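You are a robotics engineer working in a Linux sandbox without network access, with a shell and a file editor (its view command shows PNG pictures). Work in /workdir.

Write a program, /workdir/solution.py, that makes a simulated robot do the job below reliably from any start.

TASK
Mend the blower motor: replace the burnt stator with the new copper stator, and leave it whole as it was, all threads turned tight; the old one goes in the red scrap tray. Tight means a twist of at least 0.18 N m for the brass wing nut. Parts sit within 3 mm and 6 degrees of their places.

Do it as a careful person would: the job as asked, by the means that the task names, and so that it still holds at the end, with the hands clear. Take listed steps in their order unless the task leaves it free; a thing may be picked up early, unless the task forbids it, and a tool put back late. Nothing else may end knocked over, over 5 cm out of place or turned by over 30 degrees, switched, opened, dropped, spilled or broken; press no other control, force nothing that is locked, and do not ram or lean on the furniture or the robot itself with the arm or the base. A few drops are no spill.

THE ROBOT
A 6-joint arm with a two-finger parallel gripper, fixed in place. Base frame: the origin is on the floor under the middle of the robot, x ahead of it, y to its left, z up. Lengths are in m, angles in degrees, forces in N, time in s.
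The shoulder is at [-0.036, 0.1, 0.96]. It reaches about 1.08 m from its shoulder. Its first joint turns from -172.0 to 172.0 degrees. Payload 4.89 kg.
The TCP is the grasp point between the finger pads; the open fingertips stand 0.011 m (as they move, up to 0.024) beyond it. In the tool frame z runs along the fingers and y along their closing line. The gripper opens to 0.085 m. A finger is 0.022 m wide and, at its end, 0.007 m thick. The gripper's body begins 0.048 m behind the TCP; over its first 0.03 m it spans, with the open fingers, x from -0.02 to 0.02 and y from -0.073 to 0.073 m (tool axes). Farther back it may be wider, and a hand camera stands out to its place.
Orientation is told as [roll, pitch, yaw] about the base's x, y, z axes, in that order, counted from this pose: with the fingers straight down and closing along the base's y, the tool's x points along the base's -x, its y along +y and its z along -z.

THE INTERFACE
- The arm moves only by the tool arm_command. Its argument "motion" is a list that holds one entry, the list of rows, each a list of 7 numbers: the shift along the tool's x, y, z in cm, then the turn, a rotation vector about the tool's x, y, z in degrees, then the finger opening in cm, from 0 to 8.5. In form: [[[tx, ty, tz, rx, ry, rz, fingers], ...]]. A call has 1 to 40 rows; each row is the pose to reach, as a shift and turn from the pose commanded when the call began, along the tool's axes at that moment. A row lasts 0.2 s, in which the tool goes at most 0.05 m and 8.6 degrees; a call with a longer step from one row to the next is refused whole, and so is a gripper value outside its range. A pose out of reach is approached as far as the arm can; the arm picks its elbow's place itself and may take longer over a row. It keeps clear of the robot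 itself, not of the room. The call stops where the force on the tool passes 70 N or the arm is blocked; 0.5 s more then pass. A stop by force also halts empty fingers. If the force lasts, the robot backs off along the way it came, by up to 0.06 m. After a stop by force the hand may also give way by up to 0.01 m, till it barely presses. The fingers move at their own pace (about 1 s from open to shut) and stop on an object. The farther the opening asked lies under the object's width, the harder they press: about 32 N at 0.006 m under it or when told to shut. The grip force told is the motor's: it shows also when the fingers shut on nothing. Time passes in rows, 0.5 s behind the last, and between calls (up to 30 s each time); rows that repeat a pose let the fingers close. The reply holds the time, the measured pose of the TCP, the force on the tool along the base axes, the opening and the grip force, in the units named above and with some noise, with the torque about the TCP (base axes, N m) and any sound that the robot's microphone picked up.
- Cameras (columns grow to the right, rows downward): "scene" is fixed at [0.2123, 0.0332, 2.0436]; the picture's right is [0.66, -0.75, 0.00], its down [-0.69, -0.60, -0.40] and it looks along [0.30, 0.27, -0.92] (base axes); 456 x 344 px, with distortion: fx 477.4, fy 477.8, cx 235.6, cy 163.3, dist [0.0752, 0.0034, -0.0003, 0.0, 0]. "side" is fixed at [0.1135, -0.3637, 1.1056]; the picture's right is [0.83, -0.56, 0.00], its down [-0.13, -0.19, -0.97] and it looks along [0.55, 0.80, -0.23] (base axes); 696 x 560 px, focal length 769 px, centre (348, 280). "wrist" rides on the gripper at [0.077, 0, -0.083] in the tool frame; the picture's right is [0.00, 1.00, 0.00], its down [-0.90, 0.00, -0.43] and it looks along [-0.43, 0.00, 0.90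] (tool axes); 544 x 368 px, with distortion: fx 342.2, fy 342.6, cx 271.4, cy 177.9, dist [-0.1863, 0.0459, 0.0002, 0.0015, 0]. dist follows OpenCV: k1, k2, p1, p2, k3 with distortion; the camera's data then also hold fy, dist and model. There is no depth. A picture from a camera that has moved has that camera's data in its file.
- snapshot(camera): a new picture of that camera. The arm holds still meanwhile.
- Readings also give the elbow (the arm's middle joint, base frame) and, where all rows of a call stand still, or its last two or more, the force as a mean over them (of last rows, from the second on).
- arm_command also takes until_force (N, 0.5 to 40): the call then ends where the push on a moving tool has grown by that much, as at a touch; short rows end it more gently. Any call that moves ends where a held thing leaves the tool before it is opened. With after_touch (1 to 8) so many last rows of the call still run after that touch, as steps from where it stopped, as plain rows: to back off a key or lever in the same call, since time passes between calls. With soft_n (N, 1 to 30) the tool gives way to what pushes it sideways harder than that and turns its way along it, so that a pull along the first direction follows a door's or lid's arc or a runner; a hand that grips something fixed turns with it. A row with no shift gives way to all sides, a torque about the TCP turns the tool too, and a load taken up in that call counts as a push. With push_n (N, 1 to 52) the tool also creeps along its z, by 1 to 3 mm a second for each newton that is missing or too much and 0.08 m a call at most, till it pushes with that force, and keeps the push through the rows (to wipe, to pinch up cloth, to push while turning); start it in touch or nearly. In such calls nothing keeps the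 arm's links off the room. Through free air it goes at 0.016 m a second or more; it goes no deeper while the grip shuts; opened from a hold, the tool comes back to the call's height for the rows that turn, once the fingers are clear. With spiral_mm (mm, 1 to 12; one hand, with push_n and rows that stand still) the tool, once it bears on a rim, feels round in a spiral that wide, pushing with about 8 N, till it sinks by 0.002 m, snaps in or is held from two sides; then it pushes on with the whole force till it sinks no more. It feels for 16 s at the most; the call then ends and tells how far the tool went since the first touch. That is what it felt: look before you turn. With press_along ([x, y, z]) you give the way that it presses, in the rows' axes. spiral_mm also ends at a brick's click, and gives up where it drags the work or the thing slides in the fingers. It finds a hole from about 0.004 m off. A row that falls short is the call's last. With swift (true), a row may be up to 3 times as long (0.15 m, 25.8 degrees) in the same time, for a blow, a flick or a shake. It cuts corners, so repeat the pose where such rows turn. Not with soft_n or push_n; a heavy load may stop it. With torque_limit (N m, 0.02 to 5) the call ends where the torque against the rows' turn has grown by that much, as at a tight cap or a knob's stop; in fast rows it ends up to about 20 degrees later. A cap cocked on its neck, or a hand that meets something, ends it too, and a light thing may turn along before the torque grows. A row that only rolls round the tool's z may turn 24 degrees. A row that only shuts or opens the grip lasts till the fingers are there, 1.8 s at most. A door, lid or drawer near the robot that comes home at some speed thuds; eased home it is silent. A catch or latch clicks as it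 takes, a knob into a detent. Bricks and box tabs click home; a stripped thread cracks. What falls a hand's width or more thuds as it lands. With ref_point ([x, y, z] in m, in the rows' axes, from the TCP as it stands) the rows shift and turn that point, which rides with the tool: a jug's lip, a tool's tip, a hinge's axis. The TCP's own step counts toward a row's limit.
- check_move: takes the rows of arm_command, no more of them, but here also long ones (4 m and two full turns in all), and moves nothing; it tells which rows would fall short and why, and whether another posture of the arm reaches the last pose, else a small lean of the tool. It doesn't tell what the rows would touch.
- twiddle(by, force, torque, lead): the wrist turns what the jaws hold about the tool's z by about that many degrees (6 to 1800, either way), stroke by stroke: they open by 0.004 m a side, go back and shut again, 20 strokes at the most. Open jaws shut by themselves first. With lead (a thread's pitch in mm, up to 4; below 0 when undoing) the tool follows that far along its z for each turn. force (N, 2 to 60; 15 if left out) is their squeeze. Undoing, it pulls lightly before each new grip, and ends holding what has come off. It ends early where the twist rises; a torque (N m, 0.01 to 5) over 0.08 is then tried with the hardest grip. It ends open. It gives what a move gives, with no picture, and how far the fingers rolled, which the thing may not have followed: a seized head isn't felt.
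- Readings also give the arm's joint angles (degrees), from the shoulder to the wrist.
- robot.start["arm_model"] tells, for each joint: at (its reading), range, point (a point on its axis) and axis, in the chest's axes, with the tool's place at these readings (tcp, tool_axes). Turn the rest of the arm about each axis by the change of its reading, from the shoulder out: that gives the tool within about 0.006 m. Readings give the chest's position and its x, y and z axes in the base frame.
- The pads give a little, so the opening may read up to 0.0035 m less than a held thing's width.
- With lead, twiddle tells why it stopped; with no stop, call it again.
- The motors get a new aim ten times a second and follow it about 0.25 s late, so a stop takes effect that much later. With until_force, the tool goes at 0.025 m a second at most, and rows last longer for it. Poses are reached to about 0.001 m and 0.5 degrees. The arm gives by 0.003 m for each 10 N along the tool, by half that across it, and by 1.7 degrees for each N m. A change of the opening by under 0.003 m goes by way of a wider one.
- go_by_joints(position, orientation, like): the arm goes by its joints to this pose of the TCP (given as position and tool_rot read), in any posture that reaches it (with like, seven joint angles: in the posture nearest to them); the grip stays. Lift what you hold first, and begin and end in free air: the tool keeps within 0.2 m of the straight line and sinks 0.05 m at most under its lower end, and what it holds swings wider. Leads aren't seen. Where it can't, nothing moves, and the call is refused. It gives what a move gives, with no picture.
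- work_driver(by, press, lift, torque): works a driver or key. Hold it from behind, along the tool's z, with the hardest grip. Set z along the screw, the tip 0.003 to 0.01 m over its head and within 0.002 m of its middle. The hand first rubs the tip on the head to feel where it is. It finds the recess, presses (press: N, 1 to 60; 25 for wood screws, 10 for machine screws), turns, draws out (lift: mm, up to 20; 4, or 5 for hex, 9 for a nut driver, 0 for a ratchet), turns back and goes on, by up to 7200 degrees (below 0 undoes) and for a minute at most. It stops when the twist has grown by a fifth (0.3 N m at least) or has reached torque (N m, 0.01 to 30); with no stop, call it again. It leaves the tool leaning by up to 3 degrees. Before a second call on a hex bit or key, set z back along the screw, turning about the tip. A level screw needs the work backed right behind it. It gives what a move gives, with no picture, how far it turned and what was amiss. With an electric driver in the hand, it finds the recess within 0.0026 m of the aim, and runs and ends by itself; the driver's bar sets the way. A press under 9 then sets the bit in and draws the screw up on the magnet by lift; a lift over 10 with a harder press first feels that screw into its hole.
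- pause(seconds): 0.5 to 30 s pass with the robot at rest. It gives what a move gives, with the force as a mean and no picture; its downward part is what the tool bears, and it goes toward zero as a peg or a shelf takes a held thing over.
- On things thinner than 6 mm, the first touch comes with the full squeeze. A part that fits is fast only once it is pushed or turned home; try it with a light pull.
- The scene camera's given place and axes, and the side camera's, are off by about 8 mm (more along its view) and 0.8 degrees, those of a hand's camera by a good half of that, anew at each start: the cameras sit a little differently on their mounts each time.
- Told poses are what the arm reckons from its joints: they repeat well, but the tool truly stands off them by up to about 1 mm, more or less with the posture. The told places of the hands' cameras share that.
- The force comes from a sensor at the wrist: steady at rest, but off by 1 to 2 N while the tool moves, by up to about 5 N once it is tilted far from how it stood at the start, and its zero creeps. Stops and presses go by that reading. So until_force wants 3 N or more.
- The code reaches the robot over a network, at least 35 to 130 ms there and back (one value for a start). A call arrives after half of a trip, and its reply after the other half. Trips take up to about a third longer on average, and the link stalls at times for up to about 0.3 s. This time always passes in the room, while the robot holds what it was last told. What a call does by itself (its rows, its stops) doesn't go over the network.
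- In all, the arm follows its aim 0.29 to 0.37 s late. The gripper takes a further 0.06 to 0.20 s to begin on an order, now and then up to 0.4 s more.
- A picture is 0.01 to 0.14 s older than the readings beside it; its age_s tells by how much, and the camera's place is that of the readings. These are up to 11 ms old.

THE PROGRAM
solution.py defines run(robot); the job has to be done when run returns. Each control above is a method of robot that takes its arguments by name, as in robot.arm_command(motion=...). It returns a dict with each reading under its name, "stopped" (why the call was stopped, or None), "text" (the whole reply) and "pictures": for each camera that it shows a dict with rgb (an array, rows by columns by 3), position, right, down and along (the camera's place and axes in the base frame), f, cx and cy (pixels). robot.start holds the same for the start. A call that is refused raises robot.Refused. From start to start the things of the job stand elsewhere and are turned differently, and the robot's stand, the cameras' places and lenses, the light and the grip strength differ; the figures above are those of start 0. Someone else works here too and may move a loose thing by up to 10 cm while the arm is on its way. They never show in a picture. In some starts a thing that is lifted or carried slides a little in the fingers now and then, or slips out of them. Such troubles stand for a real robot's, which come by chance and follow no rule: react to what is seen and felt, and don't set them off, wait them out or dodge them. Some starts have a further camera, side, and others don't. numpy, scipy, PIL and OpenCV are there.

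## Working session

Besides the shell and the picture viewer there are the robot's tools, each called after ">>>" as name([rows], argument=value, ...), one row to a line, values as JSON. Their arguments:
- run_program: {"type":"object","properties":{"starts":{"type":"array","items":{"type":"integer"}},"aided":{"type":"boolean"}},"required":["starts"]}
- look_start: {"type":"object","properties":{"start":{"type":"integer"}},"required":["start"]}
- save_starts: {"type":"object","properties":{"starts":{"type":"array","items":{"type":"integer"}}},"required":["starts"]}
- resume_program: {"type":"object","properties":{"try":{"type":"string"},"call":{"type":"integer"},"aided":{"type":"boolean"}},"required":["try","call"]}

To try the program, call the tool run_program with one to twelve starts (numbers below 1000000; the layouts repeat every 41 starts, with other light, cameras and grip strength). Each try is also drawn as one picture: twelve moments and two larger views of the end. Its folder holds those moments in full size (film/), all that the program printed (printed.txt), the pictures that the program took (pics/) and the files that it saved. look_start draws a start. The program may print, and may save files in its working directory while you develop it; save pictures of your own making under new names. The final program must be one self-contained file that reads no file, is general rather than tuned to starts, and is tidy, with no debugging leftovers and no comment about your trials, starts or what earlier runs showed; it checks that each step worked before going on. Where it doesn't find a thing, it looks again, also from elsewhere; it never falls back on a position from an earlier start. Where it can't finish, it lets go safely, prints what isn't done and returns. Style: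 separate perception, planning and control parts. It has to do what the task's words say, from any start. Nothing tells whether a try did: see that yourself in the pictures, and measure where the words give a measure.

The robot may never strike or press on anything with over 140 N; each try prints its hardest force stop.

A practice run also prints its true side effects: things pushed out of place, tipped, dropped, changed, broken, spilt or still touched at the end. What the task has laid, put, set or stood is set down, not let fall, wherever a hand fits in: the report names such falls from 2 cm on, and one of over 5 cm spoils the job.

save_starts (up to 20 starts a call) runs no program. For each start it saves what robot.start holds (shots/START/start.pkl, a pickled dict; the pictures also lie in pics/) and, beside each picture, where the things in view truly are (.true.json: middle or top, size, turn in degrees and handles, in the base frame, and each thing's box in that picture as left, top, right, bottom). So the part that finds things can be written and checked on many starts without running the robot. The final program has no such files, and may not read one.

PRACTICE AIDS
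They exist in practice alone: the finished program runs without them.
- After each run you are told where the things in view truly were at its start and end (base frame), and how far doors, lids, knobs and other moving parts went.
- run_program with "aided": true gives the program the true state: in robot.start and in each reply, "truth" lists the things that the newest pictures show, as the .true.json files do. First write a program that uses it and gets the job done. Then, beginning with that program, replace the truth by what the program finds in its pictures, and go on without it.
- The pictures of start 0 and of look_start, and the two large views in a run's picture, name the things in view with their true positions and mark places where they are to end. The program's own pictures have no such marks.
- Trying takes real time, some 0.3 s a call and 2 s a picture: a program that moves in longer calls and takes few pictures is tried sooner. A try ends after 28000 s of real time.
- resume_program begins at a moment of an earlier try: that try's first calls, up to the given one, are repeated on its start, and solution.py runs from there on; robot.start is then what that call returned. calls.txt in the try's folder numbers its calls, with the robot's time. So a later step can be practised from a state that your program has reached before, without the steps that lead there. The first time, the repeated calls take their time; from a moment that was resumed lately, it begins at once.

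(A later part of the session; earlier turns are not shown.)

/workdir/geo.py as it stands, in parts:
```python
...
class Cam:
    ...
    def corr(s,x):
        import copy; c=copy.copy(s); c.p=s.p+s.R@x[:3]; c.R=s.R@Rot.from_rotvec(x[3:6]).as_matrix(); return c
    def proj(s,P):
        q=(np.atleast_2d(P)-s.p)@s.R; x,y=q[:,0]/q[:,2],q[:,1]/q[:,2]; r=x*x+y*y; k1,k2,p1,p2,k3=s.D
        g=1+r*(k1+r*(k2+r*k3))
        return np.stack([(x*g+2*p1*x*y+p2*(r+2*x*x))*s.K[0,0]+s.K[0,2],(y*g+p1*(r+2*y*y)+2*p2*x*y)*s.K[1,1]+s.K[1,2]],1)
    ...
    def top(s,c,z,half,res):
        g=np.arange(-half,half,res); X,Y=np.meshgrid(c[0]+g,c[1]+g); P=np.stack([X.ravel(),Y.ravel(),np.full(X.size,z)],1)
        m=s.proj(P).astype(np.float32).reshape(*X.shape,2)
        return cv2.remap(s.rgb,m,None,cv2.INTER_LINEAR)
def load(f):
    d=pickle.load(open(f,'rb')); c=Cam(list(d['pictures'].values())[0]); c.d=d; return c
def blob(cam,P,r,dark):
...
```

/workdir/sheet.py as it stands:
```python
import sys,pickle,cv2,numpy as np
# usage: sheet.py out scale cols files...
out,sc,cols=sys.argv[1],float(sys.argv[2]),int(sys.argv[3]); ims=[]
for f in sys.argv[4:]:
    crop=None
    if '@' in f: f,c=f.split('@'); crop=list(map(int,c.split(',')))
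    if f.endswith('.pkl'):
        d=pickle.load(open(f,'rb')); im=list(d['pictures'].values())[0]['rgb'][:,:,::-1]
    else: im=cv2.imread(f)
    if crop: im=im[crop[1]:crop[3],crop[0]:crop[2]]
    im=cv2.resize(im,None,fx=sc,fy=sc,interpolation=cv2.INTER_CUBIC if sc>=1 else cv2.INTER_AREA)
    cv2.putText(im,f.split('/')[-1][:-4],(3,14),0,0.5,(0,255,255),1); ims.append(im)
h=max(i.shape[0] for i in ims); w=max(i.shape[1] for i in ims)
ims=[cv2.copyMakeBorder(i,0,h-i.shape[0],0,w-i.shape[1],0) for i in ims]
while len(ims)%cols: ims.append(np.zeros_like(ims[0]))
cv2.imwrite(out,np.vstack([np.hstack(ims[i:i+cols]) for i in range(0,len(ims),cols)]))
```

```bash
cd /workdir; cat > pk.py <<'E'
import sys,pickle,cv2,numpy as np
out,scale,cols=sys.argv[1],float(sys.argv[2]),int(sys.argv[3]); ims=[]
for f in sys.argv[4:]:
    box=None
    if '@' in f: f,b=f.split('@'); box=list(map(int,b.split(',')))
    d=pickle.load(open(f,'rb')); im=list(d['pictures'].values())[0]['rgb']
    if box: im=im[box[1]:box[3],box[0]:box[2]]
    im=cv2.resize(im,None,fx=scale,fy=scale,interpolation=cv2.INTER_CUBIC if scale>1 else cv2.INTER_AREA)[:,:,::-1].copy()
    cv2.putText(im,'/'.join(f.split('/')[-2:]),(3,12),0,0.4,(0,255,255),1); ims.append(im)
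H=max(i.shape[0] for i in ims); W=max(i.shape[1] for i in ims)
S=np.zeros((H*((len(ims)+cols-1)//cols),W*cols,3),np.uint8)
for k,i in enumerate(ims): S[k//cols*H:k//cols*H+i.shape[0],k%cols*W:k%cols*W+i.shape[1]]=i
cv2.imwrite(out,S)
E
python3 pk.py v/a.png 1 3 runs/008_start0/cal{0,1,2,3,4,5}.pkl
```

```text
(no output)
```

View /workdir/v/a.png

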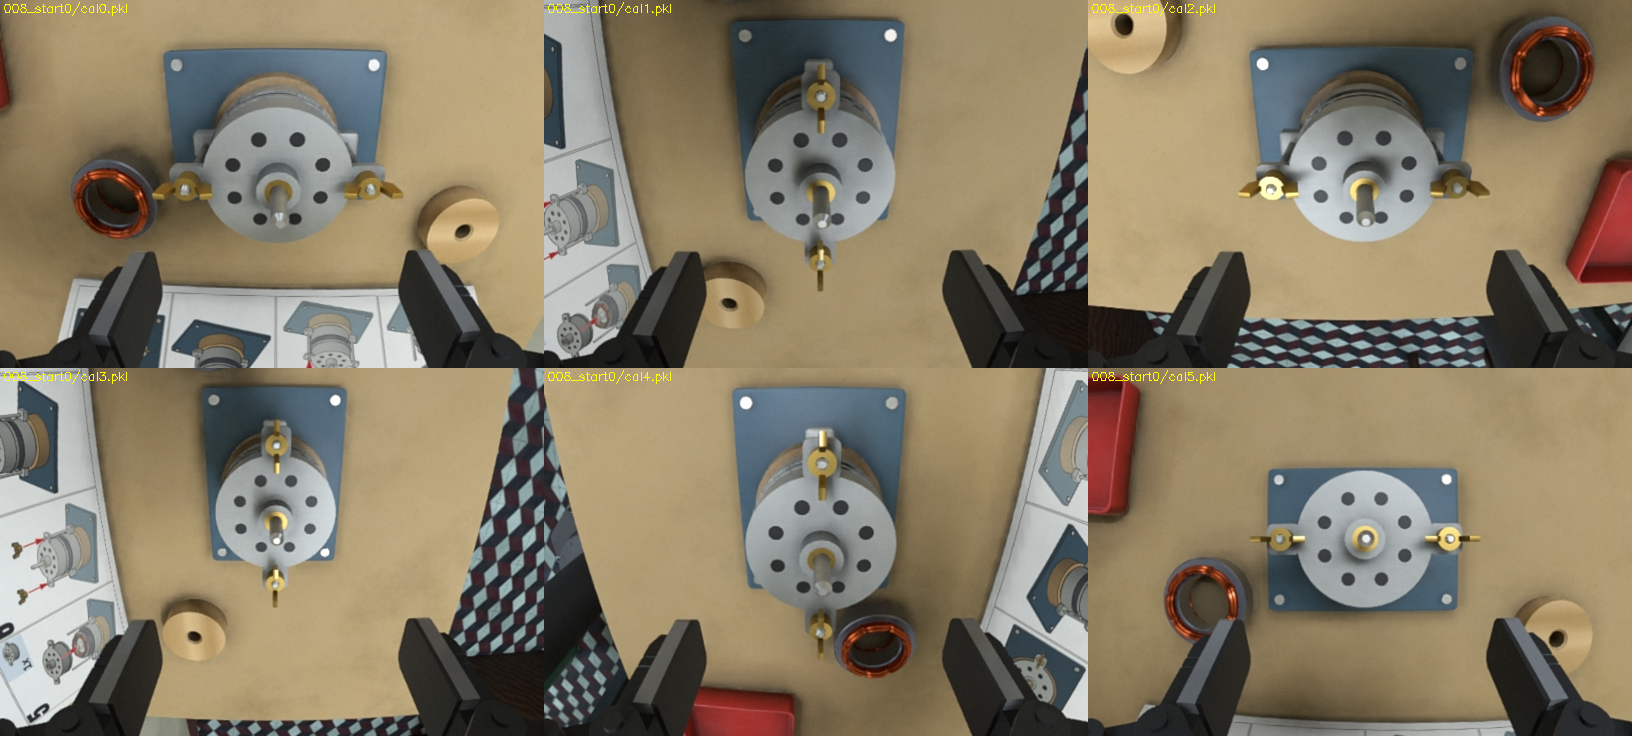

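```bash
cd /workdir; cat > cal1.py <<'E'
from geo import *
import glob,sys,json
def dots(cam,z,r,dark,c,half=0.09):
    res=r/6; im=cv2.cvtColor(cam.top(c,z,half,res),cv2.COLOR_RGB2GRAY).astype(np.float32)
    a=cv2.GaussianBlur(im,(0,0),3); b=cv2.GaussianBlur(im,(0,0),7); d=(b-a) if dark else (a-b)
    m=(d==cv2.dilate(d,np.ones((9,9))))&(d>12); ys,xs=np.nonzero(m)
    return np.c_[c[0]-half+xs*res,c[1]-half+ys*res]
def model(g,pose):
    rv,zv,su,sv,zs=g; x,y,a=pose; an=a+np.radians(22.5+45*np.arange(8))
    V=np.c_[x+rv*np.cos(an),y+rv*np.sin(an),np.full(8,zv)]
    v=np.array([np.cos(a),np.sin(a)]); u=np.array([-v[1],v[0]])
    S=np.array([[*(np.array([x,y])+i*su*u+j*sv*v),zs] for i in(-1,1) for j in(-1,1)])
    return np.vstack([V,S])
g0=np.array([0.026,0.829,0.066,0.047,0.743])
def collect(files,pose):
    cams=[load(f) for f in files]; obs=[]
    for k,c in enumerate(cams):
        M=model(g0,pose); D=dots(c,0.829,0.00375,True,pose[:2])
        best=(0,None)
        for d in D:
            for m in M[:8]:
                sh=d-m[:2]
                if np.hypot(*sh)>0.012: continue
                n=(np.linalg.norm((M[:8,None,:2]+sh)-D[None],axis=2).min(1)<0.002).sum()
                if n>best[0]: best=(n,sh)
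        if best[0]<4: continue
        for i in range(8):
            b=blob(c,M[i]+[*best[1],0],0.00375,True)
            if b and abs(b[1]-0.0036)<0.0005: obs.append((k,i,b[0],b[1]))
        D=dots(c,0.743,0.004,False,pose[:2],0.12)
        for i in range(8,12):
            if not len(D): continue
            d=np.linalg.norm(D-M[i,:2]-best[1],axis=1)
            if d.min()>0.008: continue
            b=blob(c,np.array([*D[d.argmin()],0.743]),0.004,False)
            if b and abs(b[1]-0.004)<0.0008: obs.append((k,i,b[0],b[1]))
    return cams,obs
def solve(cams,obs,pose,free):
    def res(x):
        g=x[9:] if free else g0; M=model(g,x[6:9]); cc=[c.corr(x[:6]) for c in cams]
        return np.concatenate([cc[k].proj(M[i])[0]-uv for k,i,uv,_ in obs]+[x[:3]/0.005*0.3,x[3:6]/0.009*0.3])
    s=least_squares(res,np.r_[np.zeros(6),pose,g0 if free else []],loss='soft_l1',f_scale=0.5,x_scale=0.001)
    return s
if __name__=='__main__':
  sets=[(0,sorted(glob.glob('runs/008_start0/cal*.pkl')))]+[(n,sorted(glob.glob(f'runs/014_start{n}/[oc][0-9].pkl'))) for n in (2,5,8,10,13,17)]
  np.set_printoptions(precision=4,suppress=True,linewidth=150)
  for n,files in sets:
    T={t['name']:t for t in load(files[1]).d['truth']}; t=T['motor end shield']
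    pose=np.array([*t['centre'][:2],np.radians(t['yaw']+90)])
    cams,obs=collect(files,pose)
    for free in (True,False):
        s=solve(cams,obs,pose,free); r=s.fun[:-6].reshape(-1,2)
        print(n,len(obs),'rms %.2f'%np.sqrt((r**2).sum(1).mean()),s.x[:3]*1000,np.degrees(s.x[3:6]),'pose',(s.x[6:8]-pose[:2])*1000,np.degrees(s.x[8]-pose[2]).round(2),s.x[9:])
    print('   radii',np.median([o[3] for o in obs if o[1]<8]),np.median([o[3] for o in obs if o[1]>=8]),sum(o[1]>=8 for o in obs), t['centre'],t['yaw'])
E
python3 cal1.py; cat ex10.py | head -40
```

```text
0 68 rms 0.29 [-3.8588 -4.4842  2.2691] [-0.4666  0.3563  0.1448] pose [-0.4688  0.0681] 0.1 [0.025  0.829  0.07   0.05   0.7445]
0 68 rms 3.69 [ -2.5535 -10.0624  -0.2357] [-2.1524 -0.0553 -0.1807] pose [-0.3114  0.2736] 0.36 []
   radii 0.003931170133609113 0.0043284800298316 16 [0.68, 0.43, 0.821] -90.0
2 50 rms 1.70 [ 2.9244 -2.5255  1.9832] [-0.6192 -0.1496 -0.0244] pose [-0.8212 -1.7536] -0.11 [0.0252 0.829  0.0704 0.0504 0.7437]
2 50 rms 4.22 [ 4.1278 -2.4302 -1.6381] [-0.5416 -0.5371 -0.9702] pose [-0.7753 -1.7948] 0.93 []
   radii 0.0039020386700190685 0.004191937270014418 13 [0.68, 0.53, 0.821] -90.0
5 43 rms 2.18 [1.3069 1.1753 5.0159] [-0.0852 -0.1724 -0.1802] pose [0.9757 0.5368] -0.01 [0.0252 0.8301 0.0703 0.0504 0.7447]
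5 43 rms 2.41 [-1.8248  1.2697  1.1006] [0.1333 0.8691 2.1908] pose [0.9755 0.4912] -2.1 []
   radii 0.004032468058405546 0.004324131168622954 7 [0.38, -0.73, 0.821] -180.0
8 52 rms 2.09 [ 2.815  -2.0441 -1.284 ] [ 0.4184  0.2857 -0.2314] pose [-0.6359  0.3142] 0.09 [0.025  0.8292 0.0702 0.0502 0.7439]
8 52 rms 4.57 [ 4.4411 -2.3245 -5.0752] [ 0.4091 -0.2397 -1.5402] pose [-0.6268  0.4021] 1.43 []
   radii 0.0038690889630013 0.004226576164212402 14 [0.68, 0.63, 0.821] -90.0
10 52 rms 0.36 [-1.0737  0.4029 -4.3046] [-0.0675  0.4999 -0.004 ] pose [ 0.0535 -0.3048] 0.12 [0.0252 0.8292 0.0706 0.0504 0.7435]
10 52 rms 4.31 [-0.7569 -0.0245 -6.4624] [-0.1751  0.4039 -0.313 ] pose [ 0.1443 -0.2289] 0.4 []
   radii 0.0038381291550194582 0.004128544435964714 14 [0.68, 0.58, 0.821] -90.0
13 49 rms 0.38 [-1.6217  2.4417  1.8601] [-0.2443  0.406  -0.0356] pose [ 0.9975 -0.808 ] -0.01 [0.025  0.8293 0.0701 0.0501 0.7442]
13 49 rms 4.51 [-3.5781  2.4155 -2.1947] [-0.1952  1.0309  1.2693] pose [ 1.061  -0.8463] -1.03 []
   radii 0.003755921311491687 0.004196915618007025 12 [0.78, 0.43, 0.821] -90.0
17 0 rms nan [0. 0. 0.] [0. 0. 0.] pose [0. 0.] 0.0 [0.026 0.829 0.066 0.047 0.743]
17 0 rms nan [0. 0. 0.] [0. 0. 0.] pose [0. 0.] 0.0 []
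   radii nan nan 0 [0.68, 0.43, 0.821] -90.0
def run(robot):
    a=Arm(robot,8.5); a.rep('begin','copper'); a.snap('wrist','a'); a.snap('side','a2')
    a.g(0); a.rep('shut','copper'); a.extra(); a.snap('wrist','b'); a.snap('side','b2')/workdir/cal1.py:53: RuntimeWarning: Mean of empty slice.
  print(n,len(obs),'rms %.2f'%np.sqrt((r**2).sum(1).mean()),s.x[:3]*1000,np.degrees(s.x[3:6]),'pose',(s.x[6:8]-pose[:2])*1000,np.degrees(s.x[8]-pose[2]).round(2),s.x[9:])
numpy/_core/_methods.py:144: RuntimeWarning: invalid value encountered in scalar divide
  ret = ret.dtype.type(ret / rcount)
numpy/_core/fromnumeric.py:3860: RuntimeWarning: Mean of empty slice.
  return _methods._mean(a, axis=axis, dtype=dtype,
```

```bash
cd /workdir; sed -i 's/g0=np.array(\[0.026,0.829,0.066,0.047,0.743\])/g0=np.array([0.025,0.829,0.070,0.050,0.7442])/; s/0.00375/0.004/g; s/0.0036)<0.0005/0.0039)<0.0004/' cal1.py; python3 cal1.py 2>/dev/null; python3 pk.py v/a.png 0.75 4 runs/014_start{17,2,5}/{o0,c0,c1,c3}.pkl; grep -n "snap\|move" runs/014_start2/solution.py | tail -14
```

```text
0 74 rms 0.69 [-3.8705 -4.3733  2.1359] [-0.4311  0.3613  0.1869] pose [-0.4765  0.0602] 0.05 [0.0251 0.829  0.0701 0.0501 0.7441]
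0 74 rms 0.69 [-3.8639 -4.3117  2.5188] [-0.4166  0.3619  0.1851] pose [-0.4799  0.0633] 0.05 []
   radii 0.003923944593482864 0.00431409741641882 21 [0.68, 0.43, 0.821] -90.0
2 48 rms 0.55 [ 2.9007 -2.4333  1.704 ] [-0.5888 -0.1374  0.008 ] pose [-0.8489 -1.7436] -0.19 [0.0252 0.829  0.0706 0.0504 0.7436]
2 48 rms 0.58 [ 2.8437 -2.684   3.1675] [-0.6723 -0.1269  0.0047] pose [-0.8476 -1.735 ] -0.19 []
   radii 0.003902655373217612 0.004229340145808767 12 [0.68, 0.53, 0.821] -90.0
5 47 rms 0.35 [1.3548 0.9765 5.5339] [-0.1391 -0.1886 -0.2155] pose [0.9947 0.5303] 0.11 [0.0251 0.83   0.0702 0.0503 0.7451]
5 47 rms 0.45 [1.3714 0.2488 7.0871] [-0.2224 -0.1938 -0.2278] pose [1.0094 0.5128] 0.1 []
   radii 0.004033007770300453 0.004285335039062038 12 [0.38, -0.73, 0.821] -180.0
8 50 rms 0.20 [ 2.7844 -2.2222 -1.0327] [ 0.3961  0.297  -0.2026] pose [-0.6251  0.3211] 0.07 [0.025  0.8289 0.0701 0.0502 0.7439]
8 50 rms 0.23 [ 2.7917 -2.276  -0.9118] [ 0.3668  0.295  -0.2034] pose [-0.6278  0.3211] 0.07 []
   radii 0.0038680015545907677 0.004226576164212402 14 [0.68, 0.63, 0.821] -90.0
10 50 rms 0.32 [-1.0701  0.2708 -4.1089] [-0.0844  0.4996 -0.004 ] pose [ 0.0563 -0.3007] 0.12 [0.0251 0.829  0.0705 0.0504 0.7434]
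10 50 rms 0.34 [-1.0674  0.0273 -3.004 ] [-0.1641  0.5005 -0.0034] pose [ 0.0534 -0.3035] 0.12 []
   radii 0.0038374203234478673 0.004128544435964714 14 [0.68, 0.58, 0.821] -90.0
13 44 rms 0.48 [-1.5978  2.3724  1.9385] [-0.2675  0.3953 -0.0059] pose [ 0.9931 -0.8137] -0.03 [0.0249 0.8293 0.0701 0.0501 0.7444]
13 44 rms 0.51 [-1.597   2.1017  2.1127] [-0.3083  0.3943 -0.0008] pose [ 1.0036 -0.81  ] -0.03 []
   radii 0.0037675924617639103 0.004196915618007025 12 [0.78, 0.43, 0.821] -90.0
17 23 rms 0.32 [ 4.7702 -0.9601 -9.1649] [-0.7442  0.1416  0.1475] pose [-0.2073 -0.8442] 0.12 [0.0251 0.8226 0.0705 0.0502 0.7372]
17 23 rms 0.42 [  4.8229   2.2834 -13.4344] [-0.5871  0.136   0.1367] pose [-0.1945 -0.7885] 0.17 []
   radii 0.0035342971436238923 0.004035499330121482 8 [0.68, 0.43, 0.821] -90.0
29:    def move(s,p=None,yaw=None,grip=None,step=0.04,astep=8,hold=0,pitch=0,**k):
44:    def z(s,z,**k): return s.move([s.P[0],s.P[1],z],**k)
45:    def snap(s,cam,name):
46:        r=s.r.snapshot(camera=cam); r["arm"]={k:v for k,v in s.last.items() if k!="pictures"}
59:        a.move(p,yaw,pitch=pitch,hold=1); a.snap('wrist',name); print(name,np.round(a.p-p,4),tr(a.last,'copper'),tr(a.last,'tray'))
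66:    a.move([*(far-0.05*rad),0.89],az)
68:    print(robot.check_move(motion=[[[*map(float,d),0,0,0,8.5]]]))
69:    s=st(); a.move([*s[:2],0.90],phi); s=st(); a.move([*s[:2],0.85],phi,hold=1); a.snap('wrist','s0')
76:        a.move([*s[:2],0.90],yaw); s=st(); a.move([*s[:2],0.85],yaw); a.z(0.83 if k else 0.80); print('stator',tr(a.last,'copper'),s)
80:        a.snap('wrist',f'h{k}')
81:        a.move([*(c-0.1*v+0.1*u),0.92]); rel('over'); a.move([*s[:2],0.92]); rel('back'); a.z(0.81); a.z(0.755,until_force=5); rel('down'); a.g(8.5); a.z(0.9)
```

View /workdir/v/a.png

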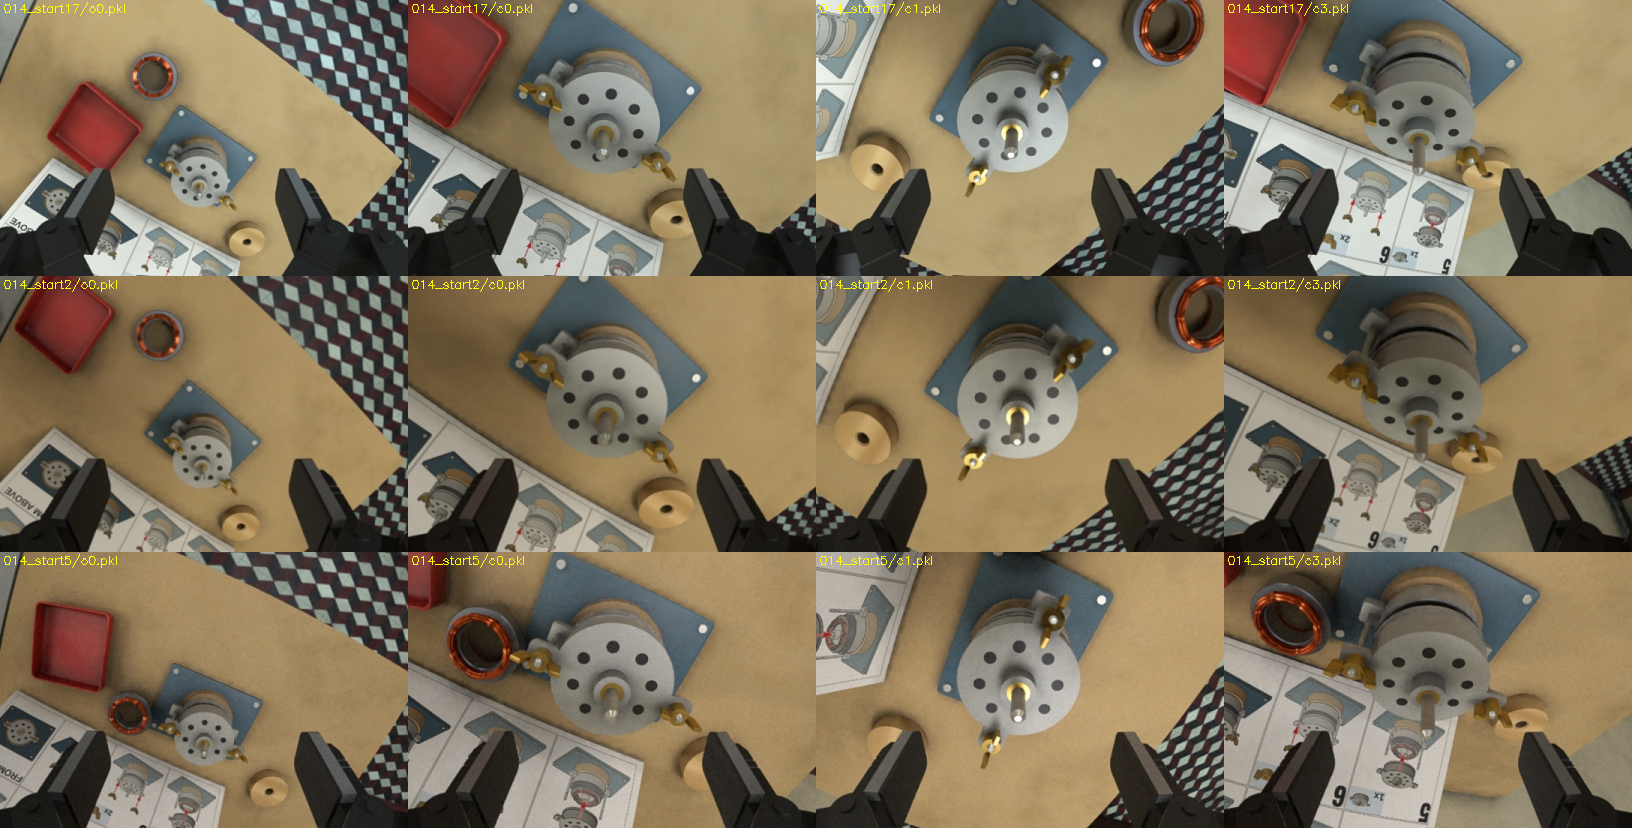

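```bash
cd /workdir
python3 -c "
import pickle
for n in (0,5):
  d=pickle.load(open(f'shots/{n}/start.pkl','rb')); print({k:v for k,v in d.items() if k not in('pictures','text','truth')})
print({k:v for k,v in d['pictures']['wrist'].items() if k!='rgb'})
"; ls runs/006_start0 runs/005_start0; python3 pk.py v/a.png 1.0 3 runs/008_start0/c2.pkl runs/012_start0/{c2,d2}.pkl runs/013_start0/{a2,c2,e2}.pkl
```

```text
{'stopped': None, 'time_s': 0.0, 'position': [0.2812, 0.398, 1.0577], 'tool_rot': [0.0, 0.0, 0.0], 'wrist_force': [0.0, 0.0, 0.0], 'torque': [0.0, 0.0, 0.0], 'width': 0.0852, 'finger_force': 0.0, 'joint angles': [43.8, -6.5, 0.0, 108.6, 102.1, 90.0, 43.8], 'elbow': [0.0198, -0.028, 1.382], 'chest position': [-0.0, 0.0, 0.96], 'chest axes': [[1.0, -0.0002, 0.0], [0.0002, 1.0, 0.0], [0.0, 0.0, 1.0]], 'arm_model': {'at': [43.84, -6.5, 0.0, 108.63, 102.11, 90.01, 43.82], 'range': [[-170.0, 170.0], [-95.0, 112.0], [0.0, 0.0], [2.0, 164.0], [-66.0, 273.0], [-170.0, 170.0], [-175.0, 175.0]], 'point': [[0.06, 0.0, 0.0], [-0.0356, 0.0995, 0.0], [-0.0356, 0.0995, 0.0], [0.0204, -0.0283, 0.4223], [0.2969, 0.2372, 0.3399], [0.2089, 0.3288, 0.3399], [0.281, 0.398, 0.2399]], 'axis': [[0.0, 0.0, 1.0], [-0.6926, 0.7213, 0.0], [0.0, 0.0, 0.0], [-0.6926, 0.7213, 0.0], [0.6926, -0.7213, 0.0], [-0.7213, -0.6926, 0.0003], [-0.0001, -0.0004, -1.0]], 'slides': [False, False, False, False, False, False, False], 'tcp': [0.281, 0.3979, 0.0978], 'tool_axes': [[-1.0, -0.0003, 0.0001], [-0.0003, 1.0, -0.0004], [-0.0001, -0.0004, -1.0]]}}
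{'stopped': None, 'time_s': 0.0, 'position': [0.3887, -0.2387, 1.1182], 'tool_rot': [0.0, -0.1, 0.1], 'wrist_force': [0.0, 0.0, 0.0], 'torque': [0.0, 0.0, 0.0], 'width': 0.0851, 'finger_force': 0.1, 'joint angles': [-55.2, -14.8, 0.0, 106.4, 91.6, 90.0, -55.3], 'elbow': [0.0039, 0.0929, 1.371], 'chest position': [-0.0002, -0.0001, 0.9602], 'chest axes': [[1.0, 0.0, 0.0], [0.0, 1.0, 0.0], [0.0, 0.0, 1.0]], 'arm_model': {'at': [-55.25, -14.8, 0.0, 106.36, 91.6, 89.96, -55.34], 'range': [[-170.0, 170.0], [-95.0, 112.0], [0.0, 0.0], [2.0, 164.0], [-66.0, 273.0], [-170.0, 170.0], [-175.0, 175.0]], 'point': [[0.06, 0.0, 0.0], [0.1734, 0.0787, 0.0], [0.1734, 0.0787, 0.0], [0.0039, 0.0932, 0.4109], [0.2272, -0.2287, 0.4002], [0.3316, -0.1563, 0.4002], [0.3887, -0.2385, 0.3003]], 'axis': [[0.0, 0.0, 1.0], [0.8216, 0.5701, 0.0], [0.0, 0.0, 0.0], [0.8216, 0.5701, 0.0], [-0.8216, -0.5701, 0.0], [-0.5701, 0.8216, -0.0008], [0.001, -0.0003, -1.0]], 'slides': [False, False, False, False, False, False, False], 'tcp': [0.3888, -0.2386, 0.1583], 'tool_axes': [[-1.0, -0.0017, -0.001], [-0.0017, 1.0, -0.0003], [0.001, -0.0003, -1.0]]}}
{'position': array([ 0.312 , -0.2385,  1.2016]), 'right': array([-1.e-03,  1.e+00,  6.e-04]), 'down': array([9.017e-01, 6.000e-04, 4.324e-01]), 'along': array([ 0.4324,  0.001 , -0.9017]), 'f': 342.2, 'cx': 271.4, 'cy': 177.9, 'fy': 342.6, 'dist': array([-0.1863,  0.0459,  0.0002,  0.0015,  0.    ]), 'model': 'radial', 'age_s': 0.04}
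runs/005_start0:
a.pkl
b.pkl
b1.pkl
b2.pkl
c.pkl
calls.txt
d.pkl
e.pkl
f.pkl
film
film.png
g.pkl
pics
printed.txt
solution.py

runs/006_start0:
a.pkl
b.pkl
c.pkl
c2.pkl
calls.txt
d.pkl
d2.pkl
e.pkl
e2.pkl
f.pkl
film
film.png
pics
printed.txt
solution.py
```

View /workdir/v/a.png

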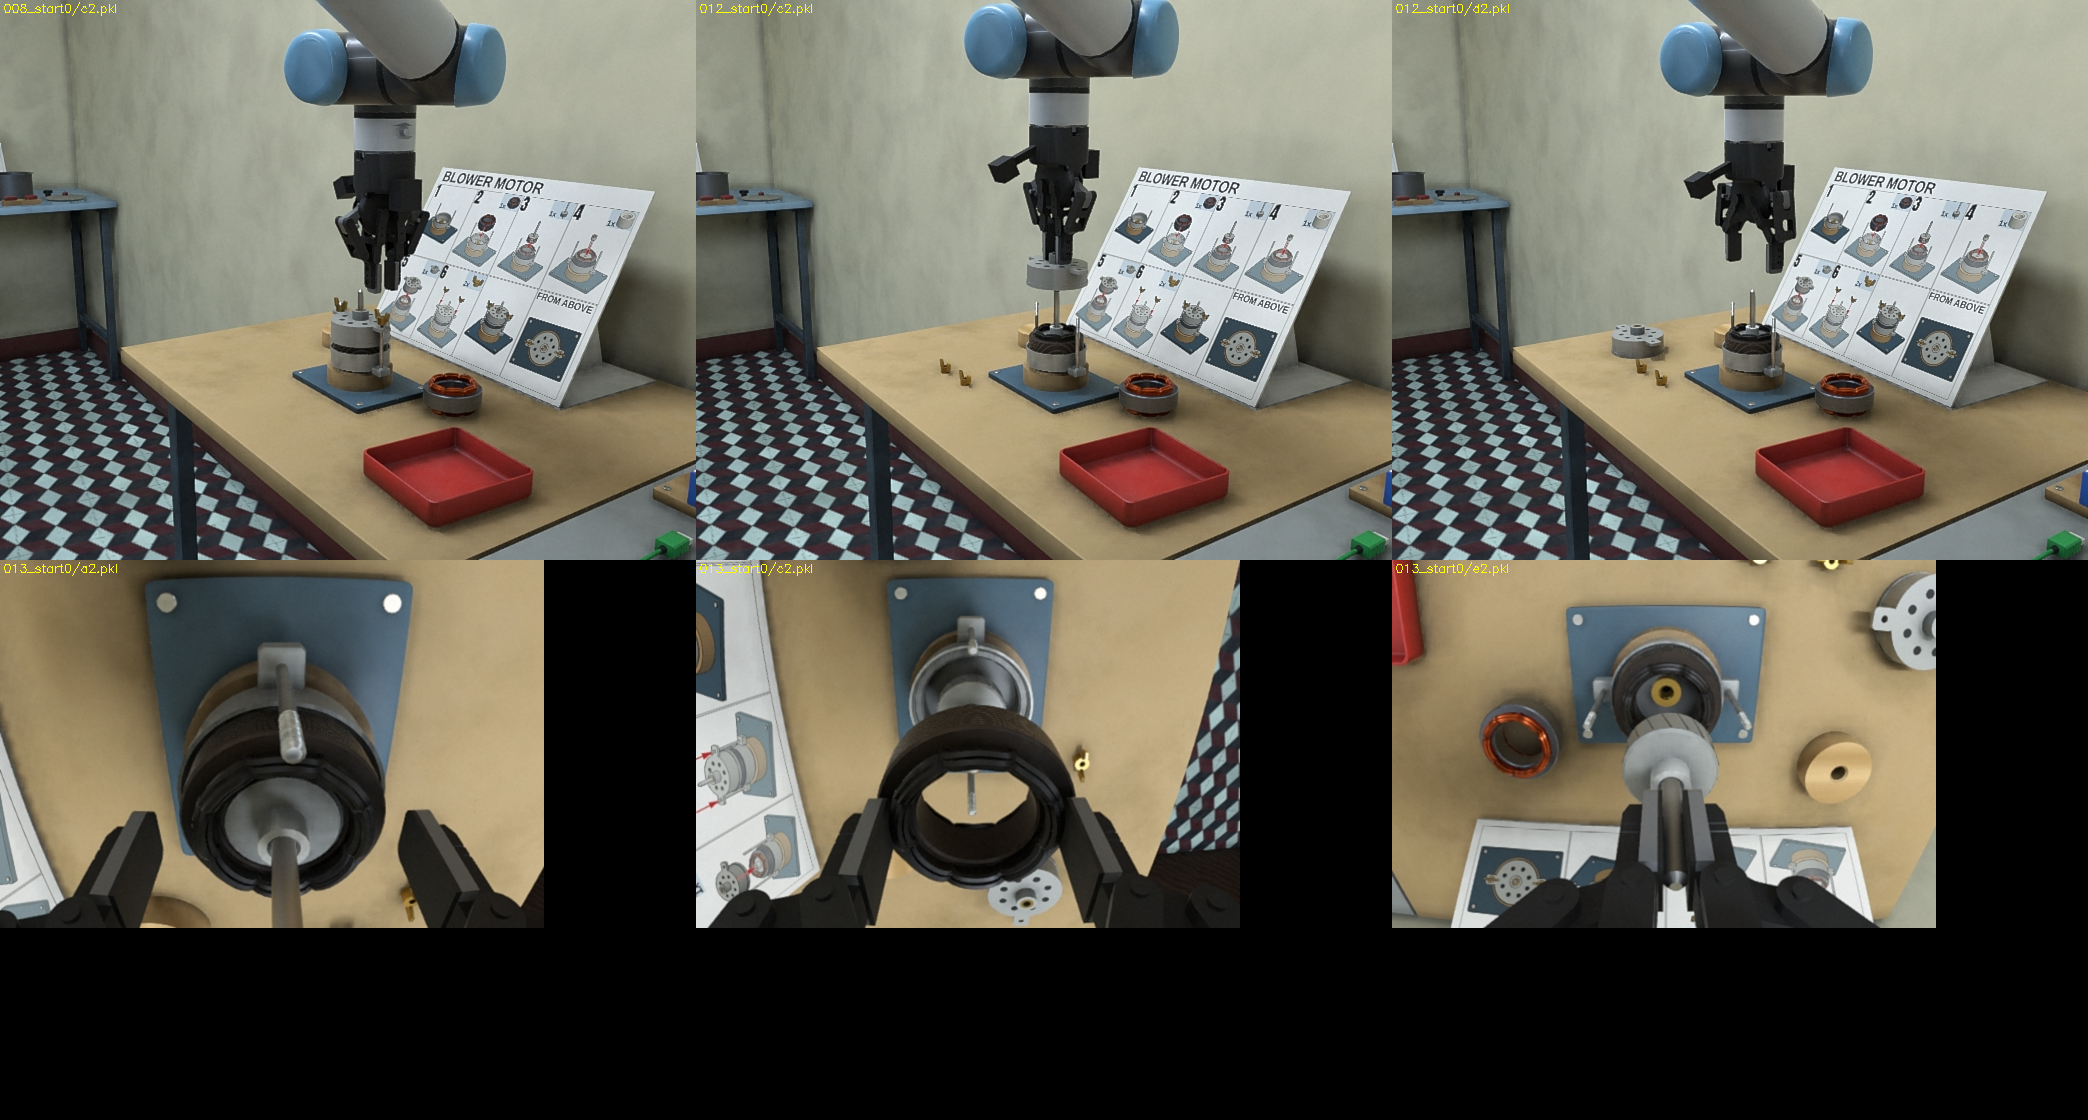

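```bash
cd /workdir; python3 sheet.py v/a.png 3 4 runs/006_start0/{a,b,c,d,e,f}.pkl@200,150,345,300 runs/008_start0/{b,c}.pkl@200,150,345,300
cat > st0.py <<'E'
from geo import *
from cal1 import *
ims=[]
for n in (2,5,10,13,17,19,22,25):
    for k in (0,3):
        try: c=load(f'runs/016_start{n}/s{k}.pkl')
        except: continue
        t=[t for t in c.d['truth'] if 'copper' in t['name']][0]
        im=c.top(np.array(t['centre'][:2]),0.772,0.048,0.00035); h=im.shape[0]/2
        M=cv2.getRotationMatrix2D((h,h),t['yaw'],1); im=cv2.warpAffine(im,M,im.shape[:2])
        cv2.putText(im,f"{n} {t['yaw']} {t['tilt']}",(3,14),0,0.5,(255,255,0),1); ims.append(im)
ims=ims[:12]
cv2.imwrite('v/b.png',np.vstack([np.hstack(ims[i:i+6]) for i in (0,6)])[:,:,::-1])
E
python3 st0.py
```

```text
(no output)
```

View /workdir/v/a.png

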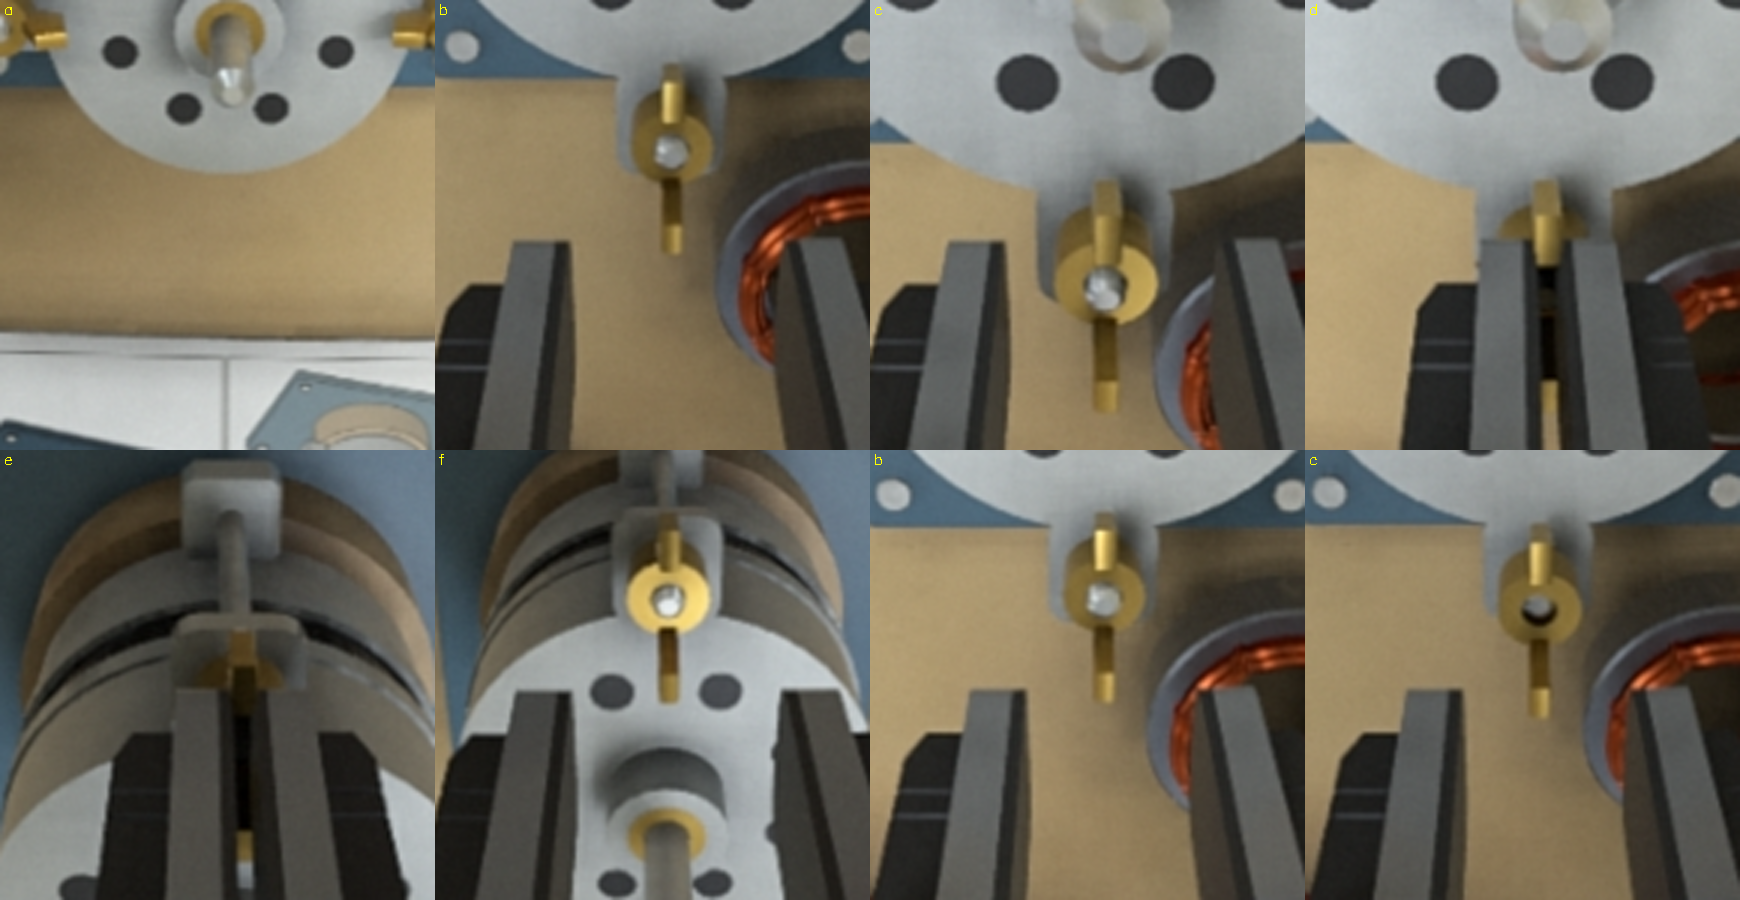

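View /workdir/v/b.png

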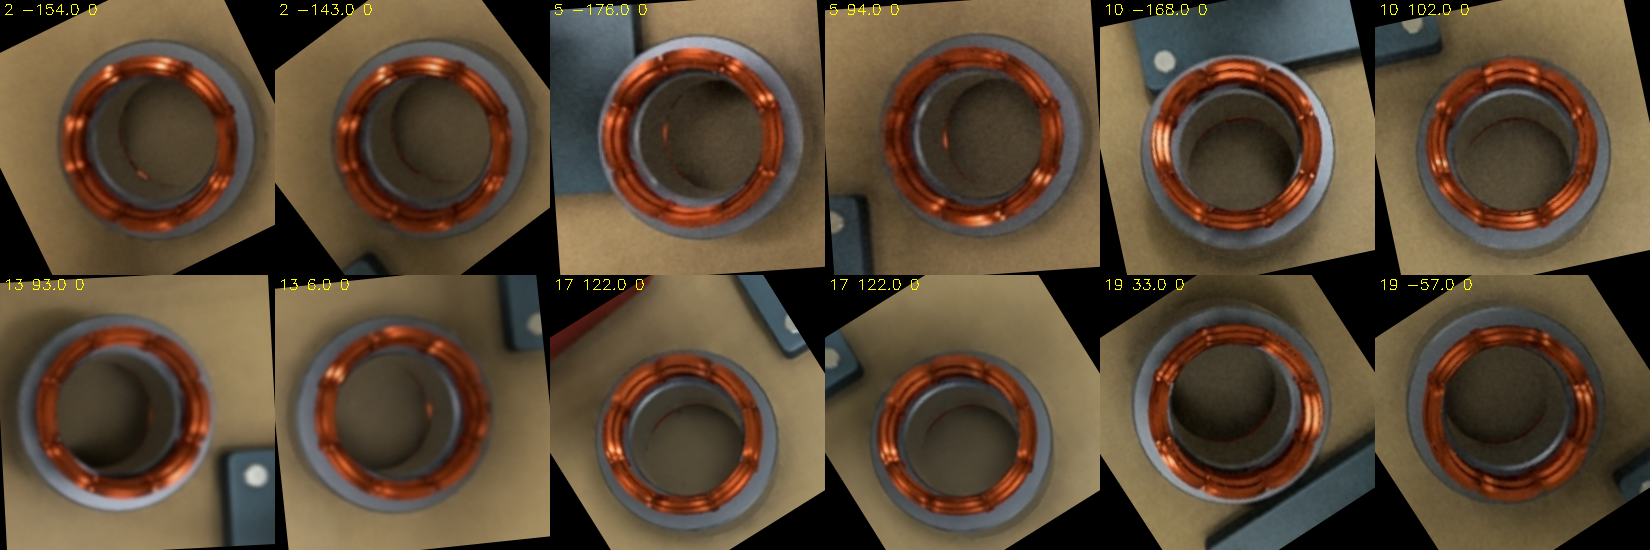

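```bash
cd /workdir; python3 sheet.py v/scene1.png 0.8 5 $(for n in 1 3 4 6 7 9 11 12 14 15 16 18 20 21 23 24 26 27 28 29; do echo shots/$n/pics/000_scene.png; done)
```

```text
(no output)
```

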